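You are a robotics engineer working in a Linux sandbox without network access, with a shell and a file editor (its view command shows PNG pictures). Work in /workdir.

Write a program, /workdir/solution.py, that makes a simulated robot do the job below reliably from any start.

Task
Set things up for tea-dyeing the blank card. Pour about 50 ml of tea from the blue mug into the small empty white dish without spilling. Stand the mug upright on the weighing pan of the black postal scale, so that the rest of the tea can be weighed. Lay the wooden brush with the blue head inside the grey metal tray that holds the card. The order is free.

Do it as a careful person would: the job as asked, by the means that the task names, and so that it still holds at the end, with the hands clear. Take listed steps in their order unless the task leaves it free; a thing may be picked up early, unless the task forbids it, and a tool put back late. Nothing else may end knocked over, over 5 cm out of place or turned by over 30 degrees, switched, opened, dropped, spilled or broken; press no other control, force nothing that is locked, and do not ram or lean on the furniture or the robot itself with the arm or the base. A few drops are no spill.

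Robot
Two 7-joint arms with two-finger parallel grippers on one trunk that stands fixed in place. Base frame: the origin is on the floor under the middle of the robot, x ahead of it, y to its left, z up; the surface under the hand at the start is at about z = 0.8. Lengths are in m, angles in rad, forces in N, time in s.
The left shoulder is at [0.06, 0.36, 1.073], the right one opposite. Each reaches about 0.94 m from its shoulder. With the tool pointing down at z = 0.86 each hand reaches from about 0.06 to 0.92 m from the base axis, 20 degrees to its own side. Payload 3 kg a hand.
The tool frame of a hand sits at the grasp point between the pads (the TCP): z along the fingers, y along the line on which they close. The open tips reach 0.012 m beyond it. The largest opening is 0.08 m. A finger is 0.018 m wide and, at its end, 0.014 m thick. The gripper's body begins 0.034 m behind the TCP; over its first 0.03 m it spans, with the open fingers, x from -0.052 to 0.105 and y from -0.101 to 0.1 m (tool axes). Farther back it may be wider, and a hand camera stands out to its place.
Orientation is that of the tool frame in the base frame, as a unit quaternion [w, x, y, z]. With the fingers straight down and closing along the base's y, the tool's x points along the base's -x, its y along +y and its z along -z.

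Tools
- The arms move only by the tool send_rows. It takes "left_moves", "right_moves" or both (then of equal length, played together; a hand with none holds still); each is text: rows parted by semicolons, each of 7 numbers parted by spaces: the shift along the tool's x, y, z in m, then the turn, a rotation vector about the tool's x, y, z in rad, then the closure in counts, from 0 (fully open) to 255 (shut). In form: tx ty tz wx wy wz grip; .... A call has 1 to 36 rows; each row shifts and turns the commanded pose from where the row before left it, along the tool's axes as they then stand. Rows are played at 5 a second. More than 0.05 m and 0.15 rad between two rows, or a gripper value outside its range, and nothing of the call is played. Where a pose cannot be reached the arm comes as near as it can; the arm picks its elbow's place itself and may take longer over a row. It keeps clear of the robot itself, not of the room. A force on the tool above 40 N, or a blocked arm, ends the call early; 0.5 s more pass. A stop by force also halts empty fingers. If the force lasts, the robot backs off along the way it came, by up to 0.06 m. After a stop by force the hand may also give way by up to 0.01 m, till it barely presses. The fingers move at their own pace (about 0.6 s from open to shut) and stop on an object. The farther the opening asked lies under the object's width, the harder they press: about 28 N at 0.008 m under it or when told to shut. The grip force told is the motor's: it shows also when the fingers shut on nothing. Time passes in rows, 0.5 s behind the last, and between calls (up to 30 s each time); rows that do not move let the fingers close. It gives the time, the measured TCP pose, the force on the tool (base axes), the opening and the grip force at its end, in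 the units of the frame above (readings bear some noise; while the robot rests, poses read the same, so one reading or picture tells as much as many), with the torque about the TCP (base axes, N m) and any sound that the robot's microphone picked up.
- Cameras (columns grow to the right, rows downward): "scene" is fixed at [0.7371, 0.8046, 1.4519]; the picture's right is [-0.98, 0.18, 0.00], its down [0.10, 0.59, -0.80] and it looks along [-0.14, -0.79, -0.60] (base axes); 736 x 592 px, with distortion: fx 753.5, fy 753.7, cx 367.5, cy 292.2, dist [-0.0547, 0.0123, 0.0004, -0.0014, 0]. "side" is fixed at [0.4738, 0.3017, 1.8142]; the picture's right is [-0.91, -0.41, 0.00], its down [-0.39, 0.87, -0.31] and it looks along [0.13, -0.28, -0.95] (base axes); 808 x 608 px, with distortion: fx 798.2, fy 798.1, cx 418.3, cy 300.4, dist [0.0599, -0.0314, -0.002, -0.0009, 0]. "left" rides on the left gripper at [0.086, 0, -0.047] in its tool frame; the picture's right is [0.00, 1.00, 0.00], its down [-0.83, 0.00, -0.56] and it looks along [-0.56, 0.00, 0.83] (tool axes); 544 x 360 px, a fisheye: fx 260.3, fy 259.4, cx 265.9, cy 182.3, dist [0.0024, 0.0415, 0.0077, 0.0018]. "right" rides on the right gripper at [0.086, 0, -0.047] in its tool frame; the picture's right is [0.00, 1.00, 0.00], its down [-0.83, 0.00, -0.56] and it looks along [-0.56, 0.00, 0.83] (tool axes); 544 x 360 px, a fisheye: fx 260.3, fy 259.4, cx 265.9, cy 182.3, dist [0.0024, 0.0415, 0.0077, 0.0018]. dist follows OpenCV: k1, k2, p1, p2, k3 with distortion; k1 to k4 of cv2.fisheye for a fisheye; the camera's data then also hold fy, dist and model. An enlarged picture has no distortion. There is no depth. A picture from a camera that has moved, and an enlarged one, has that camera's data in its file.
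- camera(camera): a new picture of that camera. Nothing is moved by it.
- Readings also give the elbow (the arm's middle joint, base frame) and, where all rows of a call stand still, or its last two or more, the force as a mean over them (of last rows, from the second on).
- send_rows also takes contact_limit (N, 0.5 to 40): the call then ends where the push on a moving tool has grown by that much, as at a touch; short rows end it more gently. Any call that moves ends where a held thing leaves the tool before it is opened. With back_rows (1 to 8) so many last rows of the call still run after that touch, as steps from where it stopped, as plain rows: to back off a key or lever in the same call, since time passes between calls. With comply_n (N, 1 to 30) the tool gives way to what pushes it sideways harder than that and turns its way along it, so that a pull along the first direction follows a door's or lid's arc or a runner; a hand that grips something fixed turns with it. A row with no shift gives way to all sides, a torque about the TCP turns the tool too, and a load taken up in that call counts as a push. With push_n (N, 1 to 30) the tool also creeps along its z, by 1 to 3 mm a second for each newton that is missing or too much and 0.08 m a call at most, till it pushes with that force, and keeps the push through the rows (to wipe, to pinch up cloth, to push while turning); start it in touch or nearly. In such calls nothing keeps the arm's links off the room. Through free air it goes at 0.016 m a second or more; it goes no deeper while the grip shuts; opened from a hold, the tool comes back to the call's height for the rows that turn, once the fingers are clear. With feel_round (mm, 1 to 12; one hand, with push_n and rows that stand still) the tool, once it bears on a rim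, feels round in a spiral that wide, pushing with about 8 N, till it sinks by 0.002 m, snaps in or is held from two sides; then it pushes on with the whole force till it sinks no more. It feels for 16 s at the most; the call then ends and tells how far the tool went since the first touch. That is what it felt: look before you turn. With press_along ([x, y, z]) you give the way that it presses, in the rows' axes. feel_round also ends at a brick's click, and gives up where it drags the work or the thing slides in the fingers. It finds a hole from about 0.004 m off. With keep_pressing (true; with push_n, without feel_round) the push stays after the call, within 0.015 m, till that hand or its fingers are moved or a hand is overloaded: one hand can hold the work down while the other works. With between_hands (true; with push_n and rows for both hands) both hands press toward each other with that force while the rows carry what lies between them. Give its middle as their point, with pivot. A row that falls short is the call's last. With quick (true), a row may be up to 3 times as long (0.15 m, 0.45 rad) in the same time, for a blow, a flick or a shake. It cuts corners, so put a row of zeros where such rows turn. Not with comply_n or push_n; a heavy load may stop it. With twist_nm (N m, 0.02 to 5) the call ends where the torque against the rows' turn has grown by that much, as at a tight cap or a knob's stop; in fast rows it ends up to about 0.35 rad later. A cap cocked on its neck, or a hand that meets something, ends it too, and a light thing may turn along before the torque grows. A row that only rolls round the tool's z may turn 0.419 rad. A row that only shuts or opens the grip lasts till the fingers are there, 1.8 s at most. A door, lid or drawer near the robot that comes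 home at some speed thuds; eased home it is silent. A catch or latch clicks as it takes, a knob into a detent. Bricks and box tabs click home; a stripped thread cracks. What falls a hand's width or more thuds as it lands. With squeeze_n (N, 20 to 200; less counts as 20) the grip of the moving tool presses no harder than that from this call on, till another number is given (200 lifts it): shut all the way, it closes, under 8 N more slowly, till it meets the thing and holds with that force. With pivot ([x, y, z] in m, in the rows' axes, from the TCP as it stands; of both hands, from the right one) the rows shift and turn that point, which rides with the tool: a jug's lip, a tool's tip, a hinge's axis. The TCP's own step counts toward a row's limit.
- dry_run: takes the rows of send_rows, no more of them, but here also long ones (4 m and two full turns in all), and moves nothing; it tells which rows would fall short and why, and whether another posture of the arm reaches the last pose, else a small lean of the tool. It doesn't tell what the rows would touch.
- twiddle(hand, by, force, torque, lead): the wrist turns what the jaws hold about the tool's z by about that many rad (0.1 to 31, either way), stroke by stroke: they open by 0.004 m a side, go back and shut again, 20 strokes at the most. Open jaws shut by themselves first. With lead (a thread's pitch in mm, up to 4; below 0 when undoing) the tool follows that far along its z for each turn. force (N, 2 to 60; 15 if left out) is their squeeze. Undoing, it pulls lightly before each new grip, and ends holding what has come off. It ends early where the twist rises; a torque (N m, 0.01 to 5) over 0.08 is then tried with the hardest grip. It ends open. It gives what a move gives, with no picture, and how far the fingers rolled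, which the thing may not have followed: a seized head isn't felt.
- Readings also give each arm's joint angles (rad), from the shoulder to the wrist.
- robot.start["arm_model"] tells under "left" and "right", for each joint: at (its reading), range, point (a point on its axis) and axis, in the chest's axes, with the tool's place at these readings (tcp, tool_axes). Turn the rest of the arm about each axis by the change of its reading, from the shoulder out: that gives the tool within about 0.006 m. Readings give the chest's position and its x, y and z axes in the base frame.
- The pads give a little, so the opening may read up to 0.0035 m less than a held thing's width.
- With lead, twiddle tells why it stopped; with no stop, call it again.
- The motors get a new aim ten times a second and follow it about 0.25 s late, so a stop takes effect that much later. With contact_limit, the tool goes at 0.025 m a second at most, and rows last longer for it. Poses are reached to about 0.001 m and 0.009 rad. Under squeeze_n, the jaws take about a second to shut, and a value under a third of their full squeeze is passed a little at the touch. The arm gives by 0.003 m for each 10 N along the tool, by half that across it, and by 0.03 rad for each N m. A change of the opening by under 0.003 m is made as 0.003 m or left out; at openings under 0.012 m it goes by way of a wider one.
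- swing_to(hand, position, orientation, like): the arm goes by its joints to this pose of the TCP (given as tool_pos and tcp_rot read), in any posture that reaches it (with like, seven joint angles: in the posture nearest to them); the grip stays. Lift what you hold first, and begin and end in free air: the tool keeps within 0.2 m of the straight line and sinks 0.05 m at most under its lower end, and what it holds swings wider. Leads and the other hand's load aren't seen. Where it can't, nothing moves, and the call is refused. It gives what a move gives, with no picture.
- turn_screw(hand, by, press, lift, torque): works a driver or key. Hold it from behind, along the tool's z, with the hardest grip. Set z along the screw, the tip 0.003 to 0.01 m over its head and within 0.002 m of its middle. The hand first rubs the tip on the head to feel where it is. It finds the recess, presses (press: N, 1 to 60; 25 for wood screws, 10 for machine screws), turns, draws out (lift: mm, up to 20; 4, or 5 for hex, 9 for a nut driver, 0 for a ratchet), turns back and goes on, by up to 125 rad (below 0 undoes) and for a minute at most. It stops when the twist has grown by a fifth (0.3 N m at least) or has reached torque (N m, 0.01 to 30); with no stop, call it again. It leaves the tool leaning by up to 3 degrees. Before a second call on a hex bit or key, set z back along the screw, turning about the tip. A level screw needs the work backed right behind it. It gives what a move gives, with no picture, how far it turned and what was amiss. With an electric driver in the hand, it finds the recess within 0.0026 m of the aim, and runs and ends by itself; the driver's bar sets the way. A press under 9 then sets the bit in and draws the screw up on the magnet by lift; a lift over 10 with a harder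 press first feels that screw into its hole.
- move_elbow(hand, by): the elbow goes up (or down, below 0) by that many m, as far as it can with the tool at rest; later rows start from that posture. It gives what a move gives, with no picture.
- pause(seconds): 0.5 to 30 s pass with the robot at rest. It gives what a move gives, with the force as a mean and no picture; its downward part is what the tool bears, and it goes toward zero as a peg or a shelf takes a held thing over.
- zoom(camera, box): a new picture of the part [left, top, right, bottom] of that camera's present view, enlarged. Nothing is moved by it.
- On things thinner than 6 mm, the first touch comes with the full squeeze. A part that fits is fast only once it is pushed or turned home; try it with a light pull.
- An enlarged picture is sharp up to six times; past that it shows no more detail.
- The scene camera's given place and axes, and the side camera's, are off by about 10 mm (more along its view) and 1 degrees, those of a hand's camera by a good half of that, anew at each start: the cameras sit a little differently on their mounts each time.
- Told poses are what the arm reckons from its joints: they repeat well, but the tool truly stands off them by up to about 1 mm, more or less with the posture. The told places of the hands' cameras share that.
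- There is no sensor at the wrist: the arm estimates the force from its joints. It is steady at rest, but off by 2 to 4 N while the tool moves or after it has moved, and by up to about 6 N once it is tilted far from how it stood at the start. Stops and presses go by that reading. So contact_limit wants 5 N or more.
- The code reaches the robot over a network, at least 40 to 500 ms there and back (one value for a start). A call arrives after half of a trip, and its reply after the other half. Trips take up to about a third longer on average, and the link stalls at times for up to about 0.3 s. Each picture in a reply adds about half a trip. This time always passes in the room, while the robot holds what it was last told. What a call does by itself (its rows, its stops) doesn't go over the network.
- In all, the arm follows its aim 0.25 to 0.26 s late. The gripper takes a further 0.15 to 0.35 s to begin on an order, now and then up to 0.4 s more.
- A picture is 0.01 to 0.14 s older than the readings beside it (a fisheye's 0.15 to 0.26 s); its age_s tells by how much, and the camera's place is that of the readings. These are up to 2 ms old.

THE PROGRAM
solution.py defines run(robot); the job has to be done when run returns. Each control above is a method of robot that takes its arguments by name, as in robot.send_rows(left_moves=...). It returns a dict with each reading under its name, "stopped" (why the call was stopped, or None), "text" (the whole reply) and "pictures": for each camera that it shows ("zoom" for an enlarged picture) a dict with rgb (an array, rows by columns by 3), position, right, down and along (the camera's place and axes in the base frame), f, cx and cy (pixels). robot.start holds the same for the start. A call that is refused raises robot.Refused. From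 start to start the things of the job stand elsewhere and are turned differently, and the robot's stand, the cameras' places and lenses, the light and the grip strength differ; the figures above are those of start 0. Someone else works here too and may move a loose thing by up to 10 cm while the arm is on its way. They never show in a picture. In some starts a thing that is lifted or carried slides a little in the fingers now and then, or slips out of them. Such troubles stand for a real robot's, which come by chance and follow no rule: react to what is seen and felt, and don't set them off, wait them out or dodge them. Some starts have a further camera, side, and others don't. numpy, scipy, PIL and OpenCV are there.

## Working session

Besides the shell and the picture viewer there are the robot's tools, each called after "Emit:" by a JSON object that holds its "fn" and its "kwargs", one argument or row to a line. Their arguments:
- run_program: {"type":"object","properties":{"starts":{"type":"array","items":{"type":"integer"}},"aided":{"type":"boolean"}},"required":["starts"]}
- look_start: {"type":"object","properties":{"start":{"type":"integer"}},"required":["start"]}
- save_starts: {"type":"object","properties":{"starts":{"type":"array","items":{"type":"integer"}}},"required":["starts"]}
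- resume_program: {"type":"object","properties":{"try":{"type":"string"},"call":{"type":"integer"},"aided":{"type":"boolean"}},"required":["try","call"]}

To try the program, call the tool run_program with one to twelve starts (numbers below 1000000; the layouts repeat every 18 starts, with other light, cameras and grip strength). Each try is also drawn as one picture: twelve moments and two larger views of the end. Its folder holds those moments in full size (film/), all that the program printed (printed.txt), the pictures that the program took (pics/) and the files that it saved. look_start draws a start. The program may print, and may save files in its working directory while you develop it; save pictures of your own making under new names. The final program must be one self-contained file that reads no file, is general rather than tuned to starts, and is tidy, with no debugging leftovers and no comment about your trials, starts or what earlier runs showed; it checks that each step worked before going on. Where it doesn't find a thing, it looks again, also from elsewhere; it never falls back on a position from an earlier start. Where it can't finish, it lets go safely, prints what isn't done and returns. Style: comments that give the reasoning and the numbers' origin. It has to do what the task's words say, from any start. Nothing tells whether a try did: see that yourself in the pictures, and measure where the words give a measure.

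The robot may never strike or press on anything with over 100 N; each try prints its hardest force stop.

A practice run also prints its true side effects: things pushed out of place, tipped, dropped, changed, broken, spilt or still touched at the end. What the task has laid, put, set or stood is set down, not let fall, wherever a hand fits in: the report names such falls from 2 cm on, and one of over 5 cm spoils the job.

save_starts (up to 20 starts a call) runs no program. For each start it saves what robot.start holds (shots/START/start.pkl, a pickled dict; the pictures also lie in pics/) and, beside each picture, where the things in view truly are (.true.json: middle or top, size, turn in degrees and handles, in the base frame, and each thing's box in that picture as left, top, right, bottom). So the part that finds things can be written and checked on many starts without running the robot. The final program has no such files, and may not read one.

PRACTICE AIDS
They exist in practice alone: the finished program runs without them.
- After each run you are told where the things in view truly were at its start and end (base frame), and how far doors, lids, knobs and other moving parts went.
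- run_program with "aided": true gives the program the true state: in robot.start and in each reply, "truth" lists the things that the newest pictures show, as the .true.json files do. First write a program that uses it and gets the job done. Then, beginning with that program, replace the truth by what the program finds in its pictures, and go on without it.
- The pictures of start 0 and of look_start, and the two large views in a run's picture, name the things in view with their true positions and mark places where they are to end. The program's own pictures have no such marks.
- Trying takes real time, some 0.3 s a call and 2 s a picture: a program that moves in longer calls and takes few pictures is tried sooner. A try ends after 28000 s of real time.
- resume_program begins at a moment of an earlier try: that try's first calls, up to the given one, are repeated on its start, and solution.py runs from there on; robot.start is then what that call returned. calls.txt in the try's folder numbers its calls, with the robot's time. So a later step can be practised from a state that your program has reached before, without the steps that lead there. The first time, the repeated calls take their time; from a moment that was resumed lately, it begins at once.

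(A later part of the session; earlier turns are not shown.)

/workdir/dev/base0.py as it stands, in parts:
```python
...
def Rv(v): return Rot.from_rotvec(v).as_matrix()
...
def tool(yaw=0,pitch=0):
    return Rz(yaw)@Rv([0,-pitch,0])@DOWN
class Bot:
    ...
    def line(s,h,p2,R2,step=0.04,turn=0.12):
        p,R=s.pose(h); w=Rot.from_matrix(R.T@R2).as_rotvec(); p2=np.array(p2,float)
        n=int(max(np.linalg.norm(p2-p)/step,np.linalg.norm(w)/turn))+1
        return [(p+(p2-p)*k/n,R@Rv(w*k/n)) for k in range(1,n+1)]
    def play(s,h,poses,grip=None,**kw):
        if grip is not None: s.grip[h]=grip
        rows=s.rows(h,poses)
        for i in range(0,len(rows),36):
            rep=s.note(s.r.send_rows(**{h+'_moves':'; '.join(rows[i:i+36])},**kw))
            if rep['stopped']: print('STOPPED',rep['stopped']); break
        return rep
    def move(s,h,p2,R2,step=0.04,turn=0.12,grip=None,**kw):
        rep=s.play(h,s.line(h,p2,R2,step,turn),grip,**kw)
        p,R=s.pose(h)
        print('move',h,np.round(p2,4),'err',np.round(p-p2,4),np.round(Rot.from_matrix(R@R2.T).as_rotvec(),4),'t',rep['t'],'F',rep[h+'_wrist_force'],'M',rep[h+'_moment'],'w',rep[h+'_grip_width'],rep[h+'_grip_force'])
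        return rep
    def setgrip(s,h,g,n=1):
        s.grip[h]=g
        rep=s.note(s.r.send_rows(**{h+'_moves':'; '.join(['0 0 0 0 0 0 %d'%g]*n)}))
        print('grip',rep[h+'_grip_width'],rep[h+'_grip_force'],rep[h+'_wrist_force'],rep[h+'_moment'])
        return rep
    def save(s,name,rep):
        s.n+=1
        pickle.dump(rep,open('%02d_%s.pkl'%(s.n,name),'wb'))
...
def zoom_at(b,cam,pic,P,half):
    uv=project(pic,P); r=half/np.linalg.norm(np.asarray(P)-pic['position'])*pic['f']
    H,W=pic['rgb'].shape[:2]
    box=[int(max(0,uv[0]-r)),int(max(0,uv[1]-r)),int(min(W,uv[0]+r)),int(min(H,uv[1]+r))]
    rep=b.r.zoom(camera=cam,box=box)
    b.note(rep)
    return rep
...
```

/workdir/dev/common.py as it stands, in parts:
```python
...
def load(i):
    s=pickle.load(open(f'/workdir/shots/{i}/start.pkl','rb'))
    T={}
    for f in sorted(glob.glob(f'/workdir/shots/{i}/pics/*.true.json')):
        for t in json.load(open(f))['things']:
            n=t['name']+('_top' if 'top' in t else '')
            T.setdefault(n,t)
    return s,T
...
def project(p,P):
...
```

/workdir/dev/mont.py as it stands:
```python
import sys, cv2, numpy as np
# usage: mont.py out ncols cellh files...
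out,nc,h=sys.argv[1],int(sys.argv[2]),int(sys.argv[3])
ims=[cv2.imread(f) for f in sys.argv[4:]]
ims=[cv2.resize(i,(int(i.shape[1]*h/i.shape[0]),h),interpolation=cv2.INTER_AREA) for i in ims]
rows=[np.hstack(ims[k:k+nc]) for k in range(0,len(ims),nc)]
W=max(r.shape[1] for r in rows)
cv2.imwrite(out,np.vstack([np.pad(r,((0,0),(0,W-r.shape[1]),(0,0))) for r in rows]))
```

```bash
cd /workdir/runs/004_start0/pics; tr '\n' ';' < ../calls.txt; python3 /workdir/dev/mont.py /workdir/dev/m.png 5 380 *zoom.png
```

```text
1 2.5 s send_rows;2 6.1 s send_rows;3 8.9 s send_rows;4 10.3 s send_rows;5 12.5 s send_rows;6 16.9 s send_rows;7 20.6 s send_rows;8 23.4 s send_rows;9 23.7 s camera;10 24.2 s zoom;11 26.8 s send_rows;12 27.1 s zoom;13 27.6 s zoom;14 28.1 s zoom;15 28.6 s zoom;16 29.1 s zoom;17 29.6 s zoom;18 31.1 s send_rows;19 31.5 s zoom;20 34.3 s send_rows;21 37.5 s send_rows;22 41.8 s send_rows;23 44.8 s send_rows;24 46.2 s send_rows;25 47.5 s send_rows;26 47.8 s zoom;
```

View /workdir/dev/m.png

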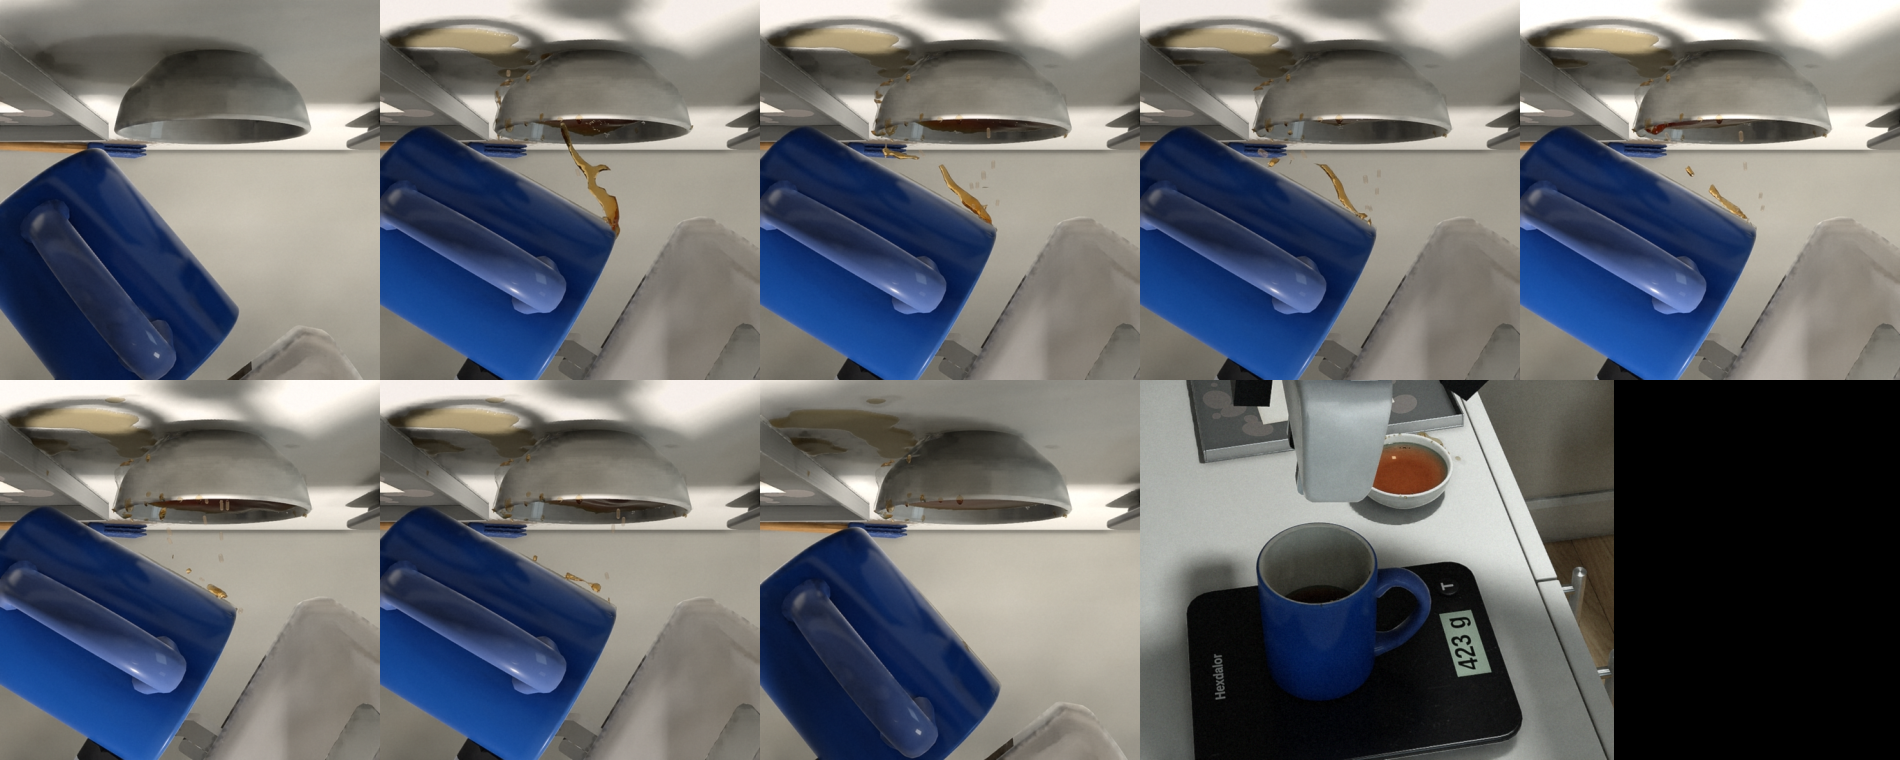

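```bash
cd /workdir/dev; cat > e4.py <<'E'
OFF=0.026
def run(robot):
    b=Bot(robot); b.grip['left']=255
    d=np.array([0.579,0.077,0.815]); pan=np.array([0.676,0.27,0.818])
    R0=tool(0,0.15)
    lip0=np.array([0,0.037+0.038,0.012])
    def pose(th,lip):
        T=Rv([-th,0,0]); return lip-T@lip0,T@R0
    lip=np.array([d[0],d[1]+OFF,0.94])
    b.move('left',*pose(0,lip),step=0.015)
    def tilt(a0,a1,n,hold=0):
        ps=[]
        for t in list(np.linspace(a0,a1,n+1)[1:])+[a1]*hold:
            th=np.radians(t); lip[2]=0.838+min(0.095*np.cos(th),(0.041+OFF)/max(np.tan(th),1e-3))
            ps.append(pose(th,lip.copy()))
        return ps
    b.play('left',tilt(0,38,14))
    b.move('right',[d[0]-0.15,d[1]-0.005,0.925],tool(0,0.85))
    pic=robot.camera(camera='right')['pictures']['right']
    b.save('z',zoom_at(b,'right',pic,d+[0,-0.005,0.03],0.075))
    print(b.last['left_joint angles'],b.last['left_elbow'])
    b.play('left',tilt(38,57,3))
    print(b.last['left_joint angles'],b.last['left_elbow'])
    for k in range(6):
        rep=zoom_at(b,'right',pic,d+[0,-0.005,0.03],0.075); b.save('z',rep)
    print(b.truth['mug'])
    b.play('left',tilt(57,38,3))
    b.save('z',zoom_at(b,'right',pic,d+[0,-0.005,0.03],0.075))
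    b.move('right',[0.42,-0.25,1.05],tool(0,0.5))
    b.play('left',tilt(38,0,12))
    g2=np.array([pan[0],pan[1]-0.037,0.883+0.018])
    b.move('left',g2+[0,0,0.03],R0,step=0.015)
    b.move('left',g2,R0,step=0.005)
    b.setgrip('left',150)
    b.move('left',g2+[0,0,0.08],R0)
    b.move('left',g2+[-0.1,0.1,0.15],R0)
    sc=robot.camera(camera='scene')['pictures']['scene']
    b.save('z',zoom_at(b,'scene',sc,(pan+d)/2+[-0.03,-0.03,0],0.15))
E
cat base0.py e4.py > ../solution.py
```

```text
(no output)
```

Emit:
{"fn": "resume_program", "kwargs": {
  "try": "004_start0",
  "call": 6,
  "aided": true
}}

```text
start 0: the program ran to its end; ended at 50 s after 23 calls; force stops 0; side effects: spilled 20 ml or g; something was spilt; picture: runs/005_start0/film.png
truly, at the start (base frame, m): mug middle [0.818, 0.122, 0.847], turned 172.0 degrees; dye dish middle [0.579, 0.077, 0.815], turned 157.0 degrees; postal scale pan top [0.676, 0.27, 0.818], turned -90.0 degrees; paste brush middle [0.86, -0.074, 0.806], turned 66.0 degrees; dyeing tray top [0.63, -0.087, 0.802], turned 3.0 degrees; dyeing tray middle [0.63, -0.087, 0.807], turned 3.0 degrees; blank dyeing card middle [0.63, -0.087, 0.802], turned 6.0 degrees; postal scale tare button middle [0.572, 0.215, 0.819], slid to -0.0 (shut 0.0, open 0.002); sponge middle [0.59, -0.3, 0.816]; postal scale middle [0.658, 0.27, 0.809], turned -90.0 degrees; spray bottle trigger middle [0.878, -0.269, 0.98], turned to -0.0 degrees (shut 0.0, open 20.0); spray bottle middle [0.878, -0.3, 0.912], turned -90.0 degrees; wax pellet middle [0.651, 0.454, 0.805], turned 29.0 degrees; wax pellet middle [0.632, 0.473, 0.805], turned -56.0 degrees; wax pellet middle [0.669, 0.456, 0.805], turned 97.0 degrees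; wax pellet middle [0.649, 0.474, 0.805], turned 12.0 degrees
truly, at the end (base frame, m): mug middle [0.659, 0.27, 0.865], turned 171.0 degrees; dye dish middle [0.579, 0.077, 0.815], turned 157.0 degrees; postal scale pan top [0.676, 0.27, 0.818], turned -90.0 degrees; paste brush middle [0.86, -0.074, 0.806], turned 66.0 degrees; dyeing tray top [0.63, -0.087, 0.802], turned 3.0 degrees; postal scale tare button middle [0.572, 0.215, 0.819], slid to -0.0 (shut 0.0, open 0.002); postal scale middle [0.658, 0.27, 0.809], turned -90.0 degrees; wax pellet middle [0.632, 0.473, 0.805], turned -56.0 degrees; wax pellet middle [0.669, 0.456, 0.805], turned 97.0 degrees; wax pellet middle [0.649, 0.474, 0.805], turned 12.0 degrees; sponge middle [0.59, -0.3, 0.816]; wax pellet tray middle [0.65, 0.48, 0.806], turned -90.0 degrees; wax pellet middle [0.633, 0.492, 0.805], turned -73.0 degrees; wax pellet middle [0.647, 0.489, 0.805], turned -5.0 degrees; bee seal die middle [0.55, 0.56, 0.844], turned -90.0 degrees; dyeing tray middle [0.63, -0.087, 0.807], turned 3.0 degrees
truly, parts that move: postal scale tare button slides from 0 (shut) to 2 (open) mm: -0 at the start, -0 to -0 on the way, -0 at the end; spray bottle trigger turns from 0 (shut) to 20 (open) degrees: -0 at the start, -0 to -0 on the way, -0 at the end; right supply cupboard door turns from 0 (shut) to 108 (open) degrees: 0 at the start, 0 to 0 on the way, 0 at the end; wax warmer switch turns from 8 (shut) to -8 (open) degrees: 8 at the start, 8 to 8 on the way, 8 at the end
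move left [0.579 0.028 0.928] err [-0.0004 -0.0004  0.0001] [-0.0021 -0.0042  0.0018] t 18.1 F [-2.4, -1.8, -3.9] M [0.09, -0.19, -0.06] w 0.0059 27.6
move right [0.429 0.072 0.925] err [-0.0011  0.0002 -0.0006] [-0.0065  0.0024 -0.0051] t 24.4 F [1.0, 0.1, -0.7] M [0.13, -0.18, -0.07] w 0.08 0.0
[-0.241, 0.332, 0.796, 2.217, 0.867, 0.339, -0.255] [0.2272, 0.3399, 1.353]
[-0.55, 0.496, 1.03, 2.215, 1.349, 0.44, -0.826] [0.257, 0.3979, 1.3311]
{'name': 'mug', 'centre': [0.562, 0.045, 0.886], 'size': [0.116, 0.078, 0.095], 'yaw': 175.0, 'tilt': 58, 'foot_top_z': [0.82, 0.952], 'handles': [[0.509, 0.056, 0.883]]}
move right [ 0.42 -0.25  1.05] err [-0.0003 -0.0005 -0.0009] [0.0078 0.0008 0.002 ] t 34.5 F [0.7, -0.3, -1.1] M [0.17, -0.1, -0.01] w 0.08 0.1
move left [0.676 0.233 0.931] err [ 0.0003 -0.0001  0.0007] [ 0.002  -0.0042  0.0001] t 41.8 F [-0.9, -1.6, -4.6] M [0.09, -0.08, 0.12] w 0.0059 28.2
move left [0.676 0.233 0.901] err [ 0.     -0.0004 -0.0001] [0.006  0.0038 0.0004] t 44.0 F [-2.0, -0.9, -2.7] M [0.03, -0.16, 0.04] w 0.0059 28.3
grip 0.0329 0.1 [-1.1, -1.7, 0.9] [0.27, -0.01, 0.03]
move left [0.676 0.233 0.981] err [-0.0006  0.0001  0.0003] [-0.0041  0.0018  0.0017] t 46.8 F [-0.3, 0.3, 0.2] M [0.01, 0.12, 0.04] w 0.0329 0.0
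move left [0.576 0.333 1.051] err [0.0011 0.0003 0.0005] [ 0.0021 -0.0022 -0.0018] t 48.6 F [-0.7, -1.0, -0.9] M [0.29, -0.03, -0.07] w 0.0329 0.1
```

```bash
cd /workdir/runs/005_start0/pics; tr '\n' ';' < ../calls.txt; cat > /workdir/dev/montr.py <<'E'
import sys, cv2, numpy as np
out,nc,h=sys.argv[1],int(sys.argv[2]),int(sys.argv[3])
ims=[cv2.imread(f) for f in sys.argv[4:]]
ims=[i[::-1,::-1] if i.shape[1]==544 else i for i in ims]
ims=[cv2.resize(i,(int(i.shape[1]*h/i.shape[0]),h),interpolation=cv2.INTER_AREA) for i in ims]
rows=[np.hstack(ims[k:k+nc]) for k in range(0,len(ims),nc)]
W=max(r.shape[1] for r in rows)
cv2.imwrite(out,np.vstack([np.pad(r,((0,0),(0,W-r.shape[1]),(0,0))) for r in rows]))
E
python3 /workdir/dev/montr.py /workdir/dev/m.png 5 340 *zoom.png
```

```text
1 2.5 s send_rows;2 6.1 s send_rows;3 8.9 s send_rows;4 10.3 s send_rows;5 12.5 s send_rows;6 16.9 s send_rows;7 18.1 s send_rows;8 21.8 s send_rows;9 24.4 s send_rows;10 24.7 s camera;11 25.2 s zoom;12 26.9 s send_rows;13 27.2 s zoom;14 27.7 s zoom;15 28.2 s zoom;16 28.7 s zoom;17 29.2 s zoom;18 29.7 s zoom;19 31.3 s send_rows;20 31.6 s zoom;21 34.5 s send_rows;22 37.7 s send_rows;23 41.8 s send_rows;24 44.0 s send_rows;25 45.4 s send_rows;26 46.8 s send_rows;27 48.6 s send_rows;28 49.0 s camera;29 49.5 s zoom;
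```

View /workdir/dev/m.png

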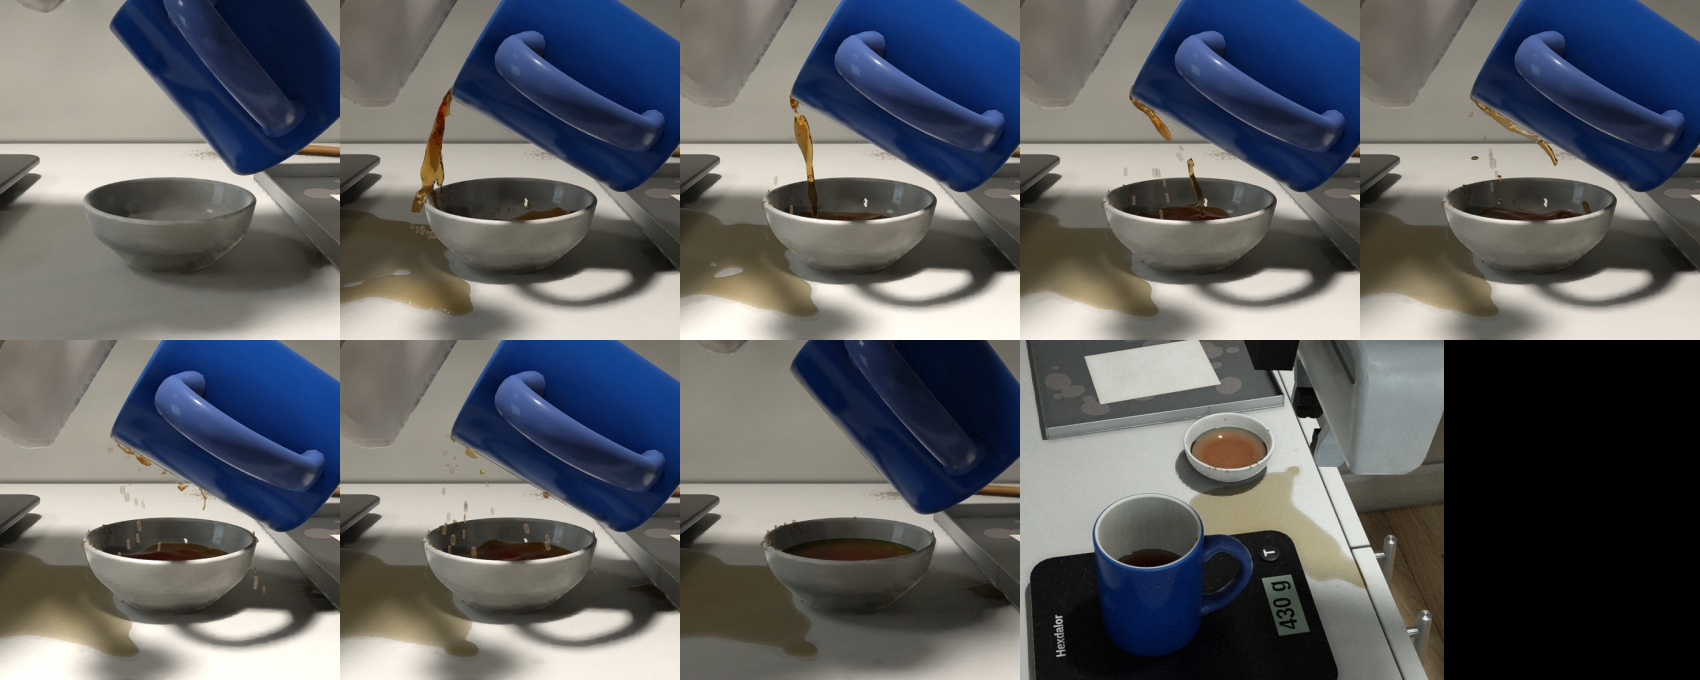

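```bash
cd /workdir/dev; cat > g1.py <<'E'
from common import *
def pic(f):
    p=json.load(open(f+'.json')); p['rgb']=cv2.imread(f+'.png')[...,::-1].copy()
    for k in ['position','right','down','along']: p[k]=np.array(p[k])
    return p
def rect(p,c,z,half=0.05,res=0.0002):
    xs=c[0]+np.arange(half,-half,-res); ys=c[1]+np.arange(half,-half,-res)
    X,Y=np.meshgrid(xs,ys,indexing='ij')
    uv=project(p,np.stack([X,Y,np.full_like(X,z)],-1)).astype(np.float32)
    return cv2.remap(p['rgb'],uv[...,0],uv[...,1],cv2.INTER_CUBIC)
if __name__=='__main__':
    ims=[]
    for f,c,z in [('007_zoom',(0.8368,0.1194),0.895),('001_zoom',(0.8368,0.1194),0.895),('012_zoom',(0.579,0.077),0.83)]:
        im=rect(pic('/workdir/runs/002_start0/pics/'+f),c,z)
        im=np.clip(im*1.5,0,255).astype(np.uint8)
        for k in range(0,500,25): cv2.line(im,(k,247),(k,253),(255,0,0)); cv2.line(im,(247,k),(253,k),(255,0,0))
        ims.append(im)
    cv2.imwrite('m.png',np.hstack(ims)[...,::-1])
E
python3 g1.py
```

```text
(no output)
```

View /workdir/dev/m.png

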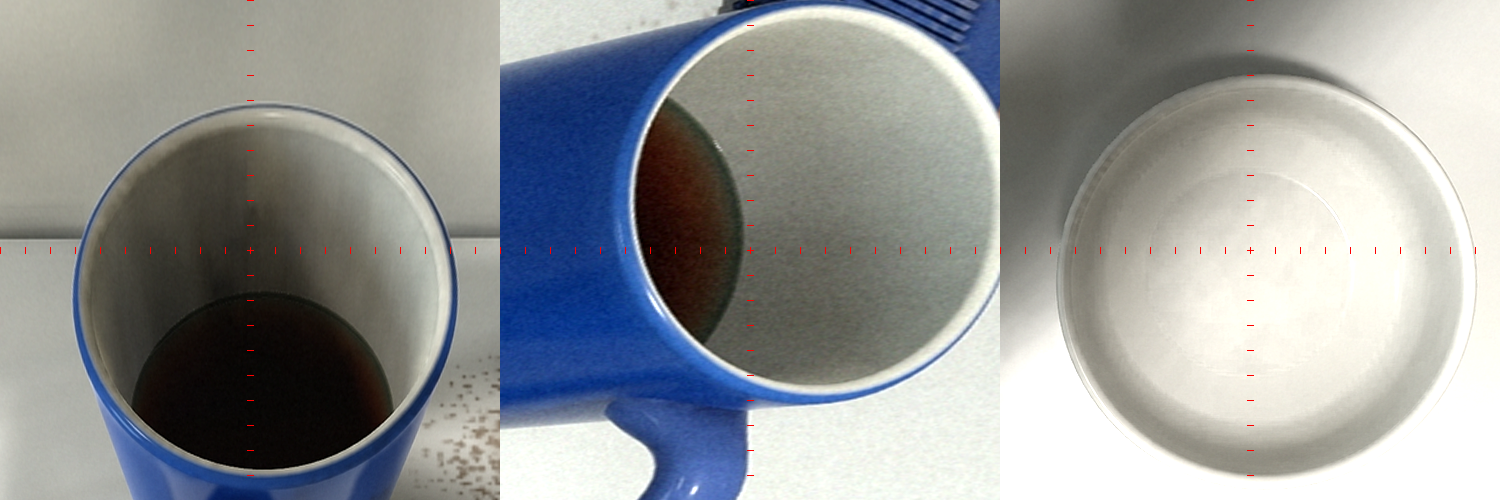

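```bash
cd /workdir/dev; cat > e5.py <<'E'
OFF=0.025
def run(robot):
    b=Bot(robot); b.grip['left']=255
    d=np.array([0.579,0.077,0.815]); pan=np.array([0.676,0.27,0.818])
    R0=tool(0,0.15)
    lip0=np.array([0,0.037+0.038,0.012])
    def pose(th,lip):
        T=Rv([-th,0,0]); return lip-T@lip0,T@R0
    lip=np.array([d[0],d[1]+OFF,0.94])
    b.move('left',*pose(0,lip),step=0.015)
    def tilt(angles):
        ps=[]
        for t in angles:
            th=np.radians(t); lip[2]=0.836+min(0.095*np.cos(th),(0.041+OFF)/max(np.tan(th),1e-3))
            ps.append(pose(th,lip.copy()))
        return ps
    b.play('left',tilt(np.linspace(0,42,17)[1:]))
    b.move('right',[d[0]-0.15,d[1]-0.005,0.925],tool(0,0.85))
    pic=robot.camera(camera='right')['pictures']['right']
    t0=b.last['t']
    b.play('left',tilt([43.5,45,46.5,48]+list(np.arange(48.7,59.01,0.7))+[56,50,44,40]))
    print(b.last['t']-t0)
    b.save('z',zoom_at(b,'right',pic,d+[0,-0.005,0.03],0.075))
    b.move('right',[0.42,-0.25,1.05],tool(0,0.5))
    b.play('left',tilt(np.linspace(40,0,13)[1:]))
    g2=np.array([pan[0],pan[1]-0.037,0.883+0.018])
    b.move('left',g2+[0,0,0.03],R0,step=0.015)
    b.move('left',g2,R0,step=0.005)
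    b.setgrip('left',150)
    b.move('left',g2+[0,0,0.08],R0)
    b.move('left',[0.6,0.15,1.02],tool(0,-0.3))
    pic=robot.camera(camera='left')['pictures']['left']
    b.save('z',zoom_at(b,'left',pic,d,0.09))
    b.save('z',zoom_at(b,'left',pic,[0.572,0.27,0.818],0.05))
E
cat base0.py e5.py > ../solution.py
```

```text
(no output)
```

Emit:
{"fn": "resume_program", "kwargs": {
  "try": "004_start0",
  "call": 6
}}

```text
start 0: the program ran to its end; ended at 49 s after 16 calls; force stops 0; side effects: none; picture: runs/006_start0/film.png
truly, at the start (base frame, m): mug middle [0.818, 0.122, 0.847], turned 172.0 degrees; dye dish middle [0.579, 0.077, 0.815], turned 157.0 degrees; postal scale pan top [0.676, 0.27, 0.818], turned -90.0 degrees; paste brush middle [0.86, -0.074, 0.806], turned 66.0 degrees; dyeing tray top [0.63, -0.087, 0.802], turned 3.0 degrees; dyeing tray middle [0.63, -0.087, 0.807], turned 3.0 degrees; blank dyeing card middle [0.63, -0.087, 0.802], turned 6.0 degrees; postal scale tare button middle [0.572, 0.215, 0.819], slid to -0.0 (shut 0.0, open 0.002); sponge middle [0.59, -0.3, 0.816]; postal scale middle [0.658, 0.27, 0.809], turned -90.0 degrees; spray bottle trigger middle [0.878, -0.269, 0.98], turned to -0.0 degrees (shut 0.0, open 20.0); spray bottle middle [0.878, -0.3, 0.912], turned -90.0 degrees; wax pellet middle [0.651, 0.454, 0.805], turned 29.0 degrees; wax pellet middle [0.632, 0.473, 0.805], turned -56.0 degrees; wax pellet middle [0.669, 0.456, 0.805], turned 97.0 degrees; wax pellet middle [0.649, 0.474, 0.805], turned 12.0 degrees
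truly, at the end (base frame, m): mug middle [0.659, 0.27, 0.865], turned 171.0 degrees; dye dish middle [0.579, 0.077, 0.815], turned 157.0 degrees; postal scale pan top [0.676, 0.27, 0.818], turned -90.0 degrees; paste brush middle [0.86, -0.074, 0.806], turned 66.0 degrees; dyeing tray top [0.63, -0.087, 0.802], turned 3.0 degrees; postal scale tare button middle [0.572, 0.215, 0.819], slid to -0.0 (shut 0.0, open 0.002); postal scale middle [0.658, 0.27, 0.809], turned -90.0 degrees; sponge middle [0.59, -0.3, 0.816]; dyeing tray middle [0.63, -0.087, 0.807], turned 3.0 degrees; blank dyeing card middle [0.63, -0.087, 0.802], turned 6.0 degrees; wax pellet middle [0.629, 0.451, 0.805], turned -39.0 degrees; wax pellet middle [0.651, 0.454, 0.805], turned 29.0 degrees; wax pellet middle [0.669, 0.456, 0.805], turned 97.0 degrees; wax pellet middle [0.632, 0.473, 0.805], turned -56.0 degrees; wax pellet middle [0.649, 0.474, 0.805], turned 12.0 degrees; wax pellet middle [0.671, 0.472, 0.805], turned 80.0 degrees
truly, parts that move: postal scale tare button slides from 0 (shut) to 2 (open) mm: -0 at the start, -0 to -0 on the way, -0 at the end; spray bottle trigger turns from 0 (shut) to 20 (open) degrees: -0 at the start, -0 to -0 on the way, -0 at the end; right supply cupboard door turns from 0 (shut) to 108 (open) degrees: 0 at the start, 0 to 0 on the way, 0 at the end
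move left [0.579 0.027 0.928] err [ 0.0001 -0.0002  0.0004] [-0.0021 -0.0042  0.0018] t 18.1 F [-2.0, -2.0, -3.7] M [0.03, -0.19, -0.04] w 0.0059 27.6
move right [0.429 0.072 0.925] err [-0.001  -0.0004 -0.0006] [-0.0055  0.0032 -0.0025] t 24.7 F [0.5, -0.1, -1.3] M [0.09, -0.25, -0.18] w 0.08 0.0
5.900000000000002
move right [ 0.42 -0.25  1.05] err [-0.001   0.0001 -0.0013] [ 0.001   0.0028 -0.0039] t 33.9 F [0.1, 0.5, -0.5] M [-0.01, -0.11, -0.09] w 0.08 0.1
move left [0.676 0.233 0.931] err [ 0.0005 -0.0016  0.0021] [0.006  0.0018 0.0004] t 41.3 F [-1.1, -2.3, -4.3] M [0.13, -0.21, -0.04] w 0.0059 28.3
move left [0.676 0.233 0.901] err [-0.0002  0.0002  0.0003] [0.002  0.0018 0.0001] t 43.5 F [-1.4, -0.8, -2.4] M [0.0, -0.07, 0.08] w 0.0059 27.8
grip 0.0329 0.1 [-0.7, -1.0, 0.1] [0.22, -0.18, -0.07]
move left [0.676 0.233 0.981] err [-0.0004  0.0003  0.0005] [0.002  0.0018 0.0001] t 46.2 F [0.9, -0.2, -0.4] M [0.17, 0.16, 0.01] w 0.0329 0.0
move left [0.6  0.15 1.02] err [-0.0002  0.0001  0.0004] [-0.0023 -0.0131 -0.0017] t 47.8 F [0.0, -0.3, 0.0] M [0.08, 0.23, -0.01] w 0.0329 0.0
```

```bash
cd /workdir/runs/006_start0/pics; python3 /workdir/dev/montr.py /workdir/dev/m.png 5 400 *zoom.png
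```

```text
(no output)
```

View /workdir/dev/m.png

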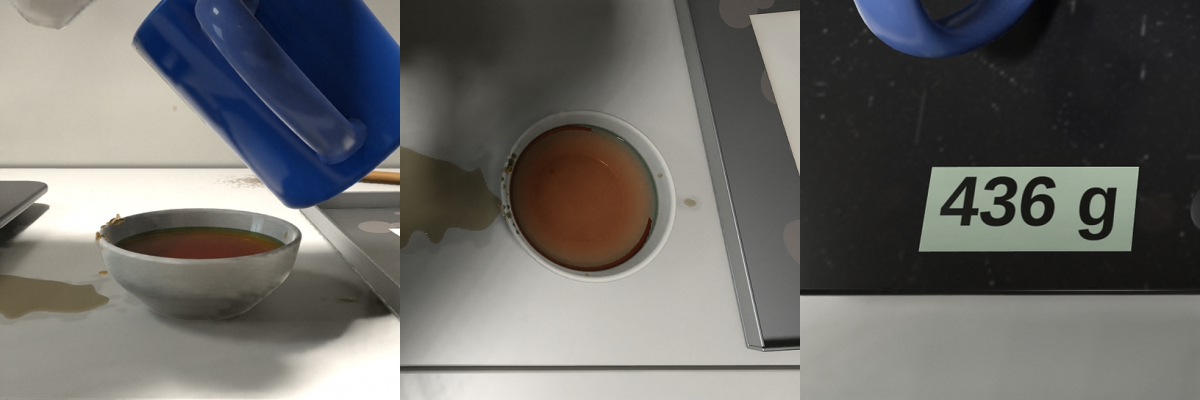

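```bash
cd /workdir/dev; python3 - <<'E'
s=open('e5.py').read()
s=s.replace("th=np.radians(t); lip[2]=0.836+min(0.095*np.cos(th),(0.041+OFF)/max(np.tan(th),1e-3))","t,o=t if isinstance(t,tuple) else (t,OFF)\n            lip[1]=d[1]+o; th=np.radians(t); lip[2]=0.836+min(0.095*np.cos(th),(0.041+o)/max(np.tan(th),1e-3))")
s=s.replace("OFF=0.025","OFF=0.021")
s=s.replace("tilt([43.5,45,46.5,48]+list(np.arange(48.7,59.01,0.7))+[56,50,44,40])","tilt([43.5,45,46.5,48]+[(t,np.interp(t,[51,56],[0.021,0.016])) for t in np.arange(48.7,59.3,0.7)]+[(59.2,.016),(58,.016),(55.5,.0155),(52,.015),(48,.015),(44,.015),(41,.015),(40,.015)])")
open('e6.py','w').write(s)
E
cat base0.py e6.py > ../solution.py
```

```text
(no output)
```

Emit:
{"fn": "resume_program", "kwargs": {
  "try": "004_start0",
  "call": 6
}}

```text
start 0: the program ran to its end; ended at 51 s after 16 calls; force stops 0; side effects: none; picture: runs/007_start0/film.png
truly, at the start (base frame, m): mug middle [0.818, 0.122, 0.847], turned 172.0 degrees; dye dish middle [0.579, 0.077, 0.815], turned 157.0 degrees; postal scale pan top [0.676, 0.27, 0.818], turned -90.0 degrees; paste brush middle [0.86, -0.074, 0.806], turned 66.0 degrees; dyeing tray top [0.63, -0.087, 0.802], turned 3.0 degrees; dyeing tray middle [0.63, -0.087, 0.807], turned 3.0 degrees; blank dyeing card middle [0.63, -0.087, 0.802], turned 6.0 degrees; postal scale tare button middle [0.572, 0.215, 0.819], slid to -0.0 (shut 0.0, open 0.002); sponge middle [0.59, -0.3, 0.816]; postal scale middle [0.658, 0.27, 0.809], turned -90.0 degrees; spray bottle trigger middle [0.878, -0.269, 0.98], turned to -0.0 degrees (shut 0.0, open 20.0); spray bottle middle [0.878, -0.3, 0.912], turned -90.0 degrees; wax pellet middle [0.651,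 0.454, 0.805], turned 29.0 degrees; wax pellet middle [0.632, 0.473, 0.805], turned -56.0 degrees; wax pellet middle [0.669, 0.456, 0.805], turned 97.0 degrees; wax pellet middle [0.649, 0.474, 0.805], turned 12.0 degrees
truly, at the end (base frame, m): mug middle [0.659, 0.27, 0.865], turned 170.0 degrees; dye dish middle [0.579, 0.077, 0.815], turned 157.0 degrees; postal scale pan top [0.676, 0.27, 0.818], turned -90.0 degrees; paste brush middle [0.86, -0.074, 0.806], turned 66.0 degrees; dyeing tray top [0.63, -0.087, 0.802], turned 3.0 degrees; postal scale tare button middle [0.572, 0.215, 0.819], slid to -0.0 (shut 0.0, open 0.002); postal scale middle [0.658, 0.27, 0.809], turned -90.0 degrees; sponge middle [0.59, -0.3, 0.816]; dyeing tray middle [0.63, -0.087, 0.807], turned 3.0 degrees; blank dyeing card middle [0.63, -0.087, 0.802], turned 6.0 degrees; wax pellet middle [0.629, 0.451, 0.805], turned -39.0 degrees; wax pellet middle [0.651, 0.454, 0.805], turned 29.0 degrees; wax pellet middle [0.669, 0.456, 0.805], turned 97.0 degrees; wax pellet middle [0.632, 0.473, 0.805], turned -56.0 degrees; wax pellet middle [0.649, 0.474, 0.805], turned 12.0 degrees; wax pellet middle [0.671, 0.472, 0.805], turned 80.0 degrees
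truly, parts that move: postal scale tare button slides from 0 (shut) to 2 (open) mm: -0 at the start, -0 to -0 on the way, -0 at the end; spray bottle trigger turns from 0 (shut) to 20 (open) degrees: -0 at the start, -0 to -0 on the way, -0 at the end; right supply cupboard door turns from 0 (shut) to 108 (open) degrees: 0 at the start, 0 to 0 on the way, 0 at the end
move left [0.579 0.023 0.928] err [-0.0009 -0.0007  0.0006] [-0.0021 -0.0042  0.0018] t 17.9 F [-2.2, -2.0, -4.1] M [0.03, -0.2, -0.05] w 0.0059 27.6
move right [0.429 0.072 0.925] err [-0.001  -0.0001 -0.0011] [-0.002   0.0068 -0.0053] t 24.6 F [-0.2, -0.1, -1.0] M [0.16, -0.35, -0.21] w 0.08 0.0
7.099999999999998
move right [ 0.42 -0.25  1.05] err [-0.0011  0.0014  0.0004] [-0.0039 -0.0074 -0.001 ] t 35.0 F [-0.4, -0.3, -1.2] M [0.21, -0.06, -0.12] w 0.08 0.0
move left [0.676 0.233 0.931] err [ 0.0009 -0.0001  0.0018] [0.0078 0.0058 0.0026] t 42.3 F [-1.2, -2.8, -3.5] M [0.18, -0.05, 0.11] w 0.0059 27.9
move left [0.676 0.233 0.901] err [-0.0001 -0.0004  0.    ] [ 0.0024 -0.0042 -0.0058] t 44.5 F [-1.8, -1.5, -2.4] M [0.29, -0.36, 0.04] w 0.0059 28.2
grip 0.0329 0.1 [-2.1, -2.1, 0.3] [0.33, -0.36, 0.06]
move left [0.676 0.233 0.981] err [-0.0002  0.0005  0.0006] [-0.0063 -0.0042  0.0035] t 47.4 F [-0.8, -0.4, -0.5] M [0.17, 0.02, -0.02] w 0.0329 0.0
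move left [0.6  0.15 1.02] err [-0.0002  0.0004 -0.0003] [ 0.004   0.001  -0.0006] t 49.0 F [-0.7, -1.0, 0.8] M [0.23, 0.09, 0.02] w 0.0329 0.0
```

```bash
cd /workdir/runs/007_start0/pics; python3 /workdir/dev/montr.py /workdir/dev/m.png 5 400 *zoom.png
```

```text
(no output)
```

View /workdir/dev/m.png

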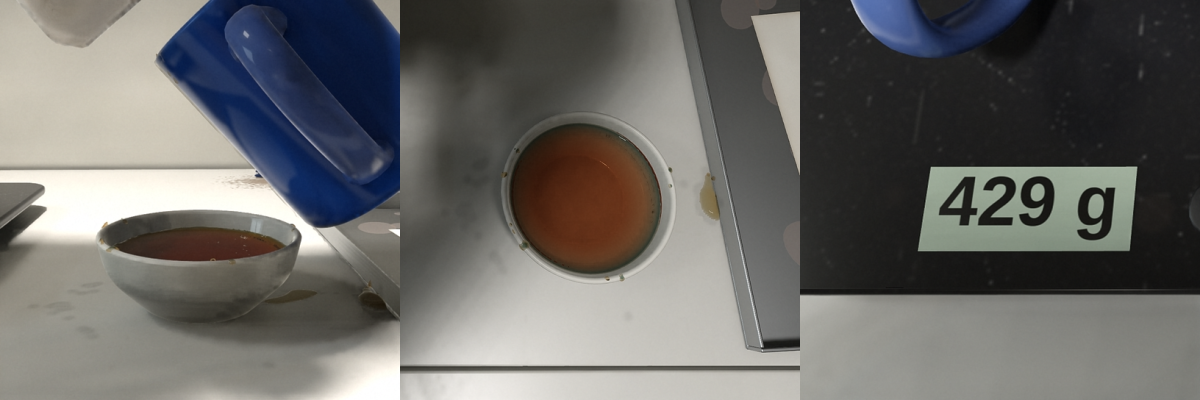

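```bash
cd /workdir/dev
cat >> common.py <<'E'
def ray(p,uv):
    uv=np.asarray(uv,float).reshape(-1,1,2)
    K=np.array([[p['f'],0,p['cx']],[0,p.get('fy',p['f']),p['cy']],[0,0,1]])
    if p.get('model')=='fisheye': n=cv2.fisheye.undistortPoints(uv,K,np.array(p['dist']))
    else: n=cv2.undistortPoints(uv,K,np.array(p.get('dist',np.zeros(5))))
    n=n.reshape(-1,2)
    return n[:,:1]*p['right']+n[:,1:]*p['down']+p['along']
E
python3 -c "
from common import *
p=load(13)[0]['pictures']['scene']
for wall in [0.885]:
    r=ray(p,[[36*1.15,250*1.156]])[0]; P=p['position']+r*(wall-p['position'][0])/r[0]; print('back bottom',P)
    r=ray(p,[[182*1.15,274*1.156]])[0]; Q=p['position']+r*(P[2]-p['position'][2])/r[2]; print('front bottom',Q)
    r=ray(p,[[310*1.15,8*1.156]])[0]; Q=p['position']+r*(P[2]-p['position'][2])/r[2]; print('front far',Q)
p4=load(4)[0]['pictures']['scene']; p8=load(8)[0]['pictures']['scene']
def tri(obs):
    A=np.zeros((3,3));b=np.zeros(3)
    for p,uv in obs:
        r=ray(p,[uv])[0]; r/=np.linalg.norm(r); M=np.eye(3)-np.outer(r,r); A+=M; b+=M@p['position']
    return np.linalg.solve(A,b)
print(tri([(p4,[172*1.15,106*1.156]),(p8,[378*1.15,135*1.156])]))
import cv2
ims=[load(i)[0]['pictures']['side']['rgb'] for i in (13,16,3)]
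cv2.imwrite('m.png',cv2.resize(np.hstack(ims),None,fx=.7,fy=.7,interpolation=cv2.INTER_AREA)[...,::-1])
"
```

```text
back bottom [0.885      0.58609921 1.43110783]
front bottom [0.65149699 0.58230391 1.43110783]
front far [ 0.65096995 -0.23117845  1.43110783]
[0.64285254 0.52914306 1.43785392]
```

View /workdir/dev/m.png

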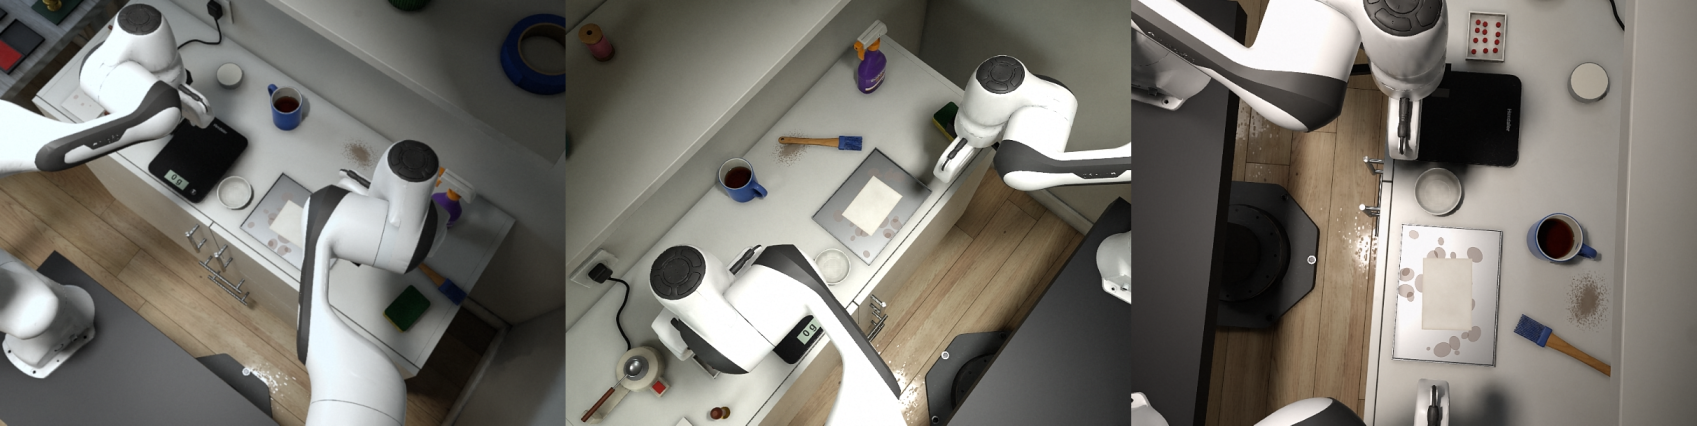

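```bash
cd /workdir/dev
cat > e7.py <<'E'
def run(robot):
    b=Bot(robot)
    br=b.truth['paste brush']['centre']
    b.move('right',[0.42,-0.3,1.05],tool(0,0.))
    P=np.array([0.62,0.15,0.95])
    b.move('left',P,tool(0,0))
    b.move('right',[0.42,0.0-0.1,1.02],tool(0.8,0.9))
    def shot():
        pic=robot.camera(camera='right')['pictures']['right']
        b.save('z',zoom_at(b,'right',pic,P+[0,0,0.05],0.15))
    b.move('left',P,tool(0.8,0)); shot()
    b.move('left',P,tool(0.8-np.pi/2,0),grip=200); shot()
    b.move('left',[0.5,0.35,1.05],tool(0,0))
    b.move('right',[0.76,-0.09,0.97],tool(0,0))
    pic=robot.camera(camera='right')['pictures']['right']
    b.save('z',zoom_at(b,'right',pic,br,0.11))
    b.move('right',[0.72,-0.06,0.90],tool(0,0.35))
    pic=robot.camera(camera='right')['pictures']['right']
    b.save('z',zoom_at(b,'right',pic,br,0.11))
    robot.zoom(camera='right',box=[90,200,450,360])
E
cat base0.py e7.py > ../solution.py
```

```text
(no output)
```

Emit:
{"fn": "run_program", "kwargs": {
  "starts": [18],
  "aided": true
}}

```text
start 18: the program ran to its end; ended at 27 s after 17 calls; force stops 0; side effects: none; picture: runs/008_start18/film.png
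truly, at the start (base frame, m): mug middle [0.818, 0.122, 0.847], turned 172.0 degrees; dye dish middle [0.579, 0.077, 0.815], turned 157.0 degrees; postal scale pan top [0.676, 0.27, 0.818], turned -90.0 degrees; paste brush middle [0.86, -0.074, 0.806], turned 66.0 degrees; dyeing tray top [0.63, -0.087, 0.802], turned 3.0 degrees; sponge middle [0.59, -0.3, 0.816]; dyeing tray middle [0.63, -0.087, 0.807], turned 3.0 degrees; blank dyeing card middle [0.63, -0.087, 0.802], turned 6.0 degrees; postal scale tare button middle [0.572, 0.215, 0.819], slid to -0.0 (shut 0.0, open 0.002); postal scale middle [0.658, 0.27, 0.809], turned -90.0 degrees; spray bottle trigger middle [0.878, -0.269, 0.98], turned to -0.0 degrees (shut 0.0, open 20.0); wax pellet middle [0.651, 0.454, 0.805], turned 29.0 degrees; wax pellet middle [0.632, 0.473, 0.805], turned -56.0 degrees; wax pellet middle [0.669, 0.456, 0.805], turned 97.0 degrees; wax pellet middle [0.649, 0.474, 0.805], turned 12.0 degrees; wax pellet middle [0.671, 0.472, 0.805], turned 80.0 degrees
truly, at the end (base frame, m): mug middle [0.818, 0.122, 0.847], turned 172.0 degrees; dye dish middle [0.579, 0.077, 0.815], turned 157.0 degrees; postal scale pan top [0.676, 0.27, 0.818], turned -90.0 degrees; paste brush middle [0.86, -0.074, 0.806], turned 66.0 degrees; dyeing tray top [0.63, -0.087, 0.802], turned 3.0 degrees; dyeing tray middle [0.63, -0.087, 0.807], turned 3.0 degrees; blank dyeing card middle [0.63, -0.087, 0.802], turned 6.0 degrees; spray bottle trigger middle [0.878, -0.269, 0.98], turned to -0.0 degrees (shut 0.0, open 20.0); postal scale tare button middle [0.572, 0.215, 0.819], slid to -0.0 (shut 0.0, open 0.002); sponge middle [0.59, -0.3, 0.816]; spray bottle middle [0.878, -0.3, 0.912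], turned -90.0 degrees; bee seal die middle [0.55, 0.56, 0.844], turned -90.0 degrees; postal scale middle [0.658, 0.27, 0.809], turned -90.0 degrees; wax pellet middle [0.651, 0.454, 0.805], turned 29.0 degrees; wax pellet middle [0.669, 0.456, 0.805], turned 97.0 degrees; wax pellet tray middle [0.65, 0.48, 0.806], turned -90.0 degrees
truly, parts that move: postal scale tare button slides from 0 (shut) to 2 (open) mm: -0 at the start, -0 to -0 on the way, -0 at the end; spray bottle trigger turns from 0 (shut) to 20 (open) degrees: -0 at the start, -0 to -0 on the way, -0 at the end; right supply cupboard door turns from 0 (shut) to 108 (open) degrees: 0 at the start, 0 to 0 on the way, 0 at the end
move right [ 0.42 -0.3   1.05] err [ 0.0003  0.0009 -0.0002] [0.    0.002 0.   ] t 2.3 F [1.9, 0.2, 1.1] M [-0.4, -0.01, -0.3] w 0.08 0.2
move left [0.62 0.15 0.95] err [ 0.0002 -0.0004 -0.0006] [ 0.     0.002 -0.002] t 4.7 F [0.9, 0.6, 0.5] M [0.1, 0.11, -0.04] w 0.08 0.2
move right [ 0.42 -0.1   1.02] err [-0.001  -0.0009  0.    ] [ 0.0024  0.0009 -0.0028] t 8.4 F [-0.6, 2.2, -2.8] M [-0.05, 0.15, -0.44] w 0.08 0.0
move left [0.62 0.15 0.95] err [ 0.0004 -0.0004 -0.0004] [0.    0.    0.003] t 10.7 F [0.8, 0.0, 0.4] M [-0.08, 0.19, -0.07] w 0.08 0.1
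move left [0.62 0.15 0.95] err [ 0.0006 -0.0007  0.0004] [ 0.0008  0.0019 -0.0069] t 15.5 F [0.6, 0.6, -0.1] M [-0.07, 0.1, 0.09] w 0.0171 0.1
move left [0.5  0.35 1.05] err [-0.0008  0.0003 -0.0008] [ 0.    -0.002  0.002] t 19.1 F [0.8, 0.0, 0.4] M [-0.04, 0.03, 0.11] w 0.0171 0.1
move right [ 0.76 -0.09  0.97] err [-0.0002  0.0018  0.0006] [-0.006  0.     0.002] t 22.0 F [-0.8, 0.3, 1.0] M [-0.22, -0.36, -0.23] w 0.08 0.0
move right [ 0.72 -0.06  0.9 ] err [ 0.0003 -0.0011 -0.001 ] [0.0056 0.0003 0.003 ] t 24.8 F [0.3, 0.7, -1.1] M [-0.46, -0.02, -0.15] w 0.08 0.0
```

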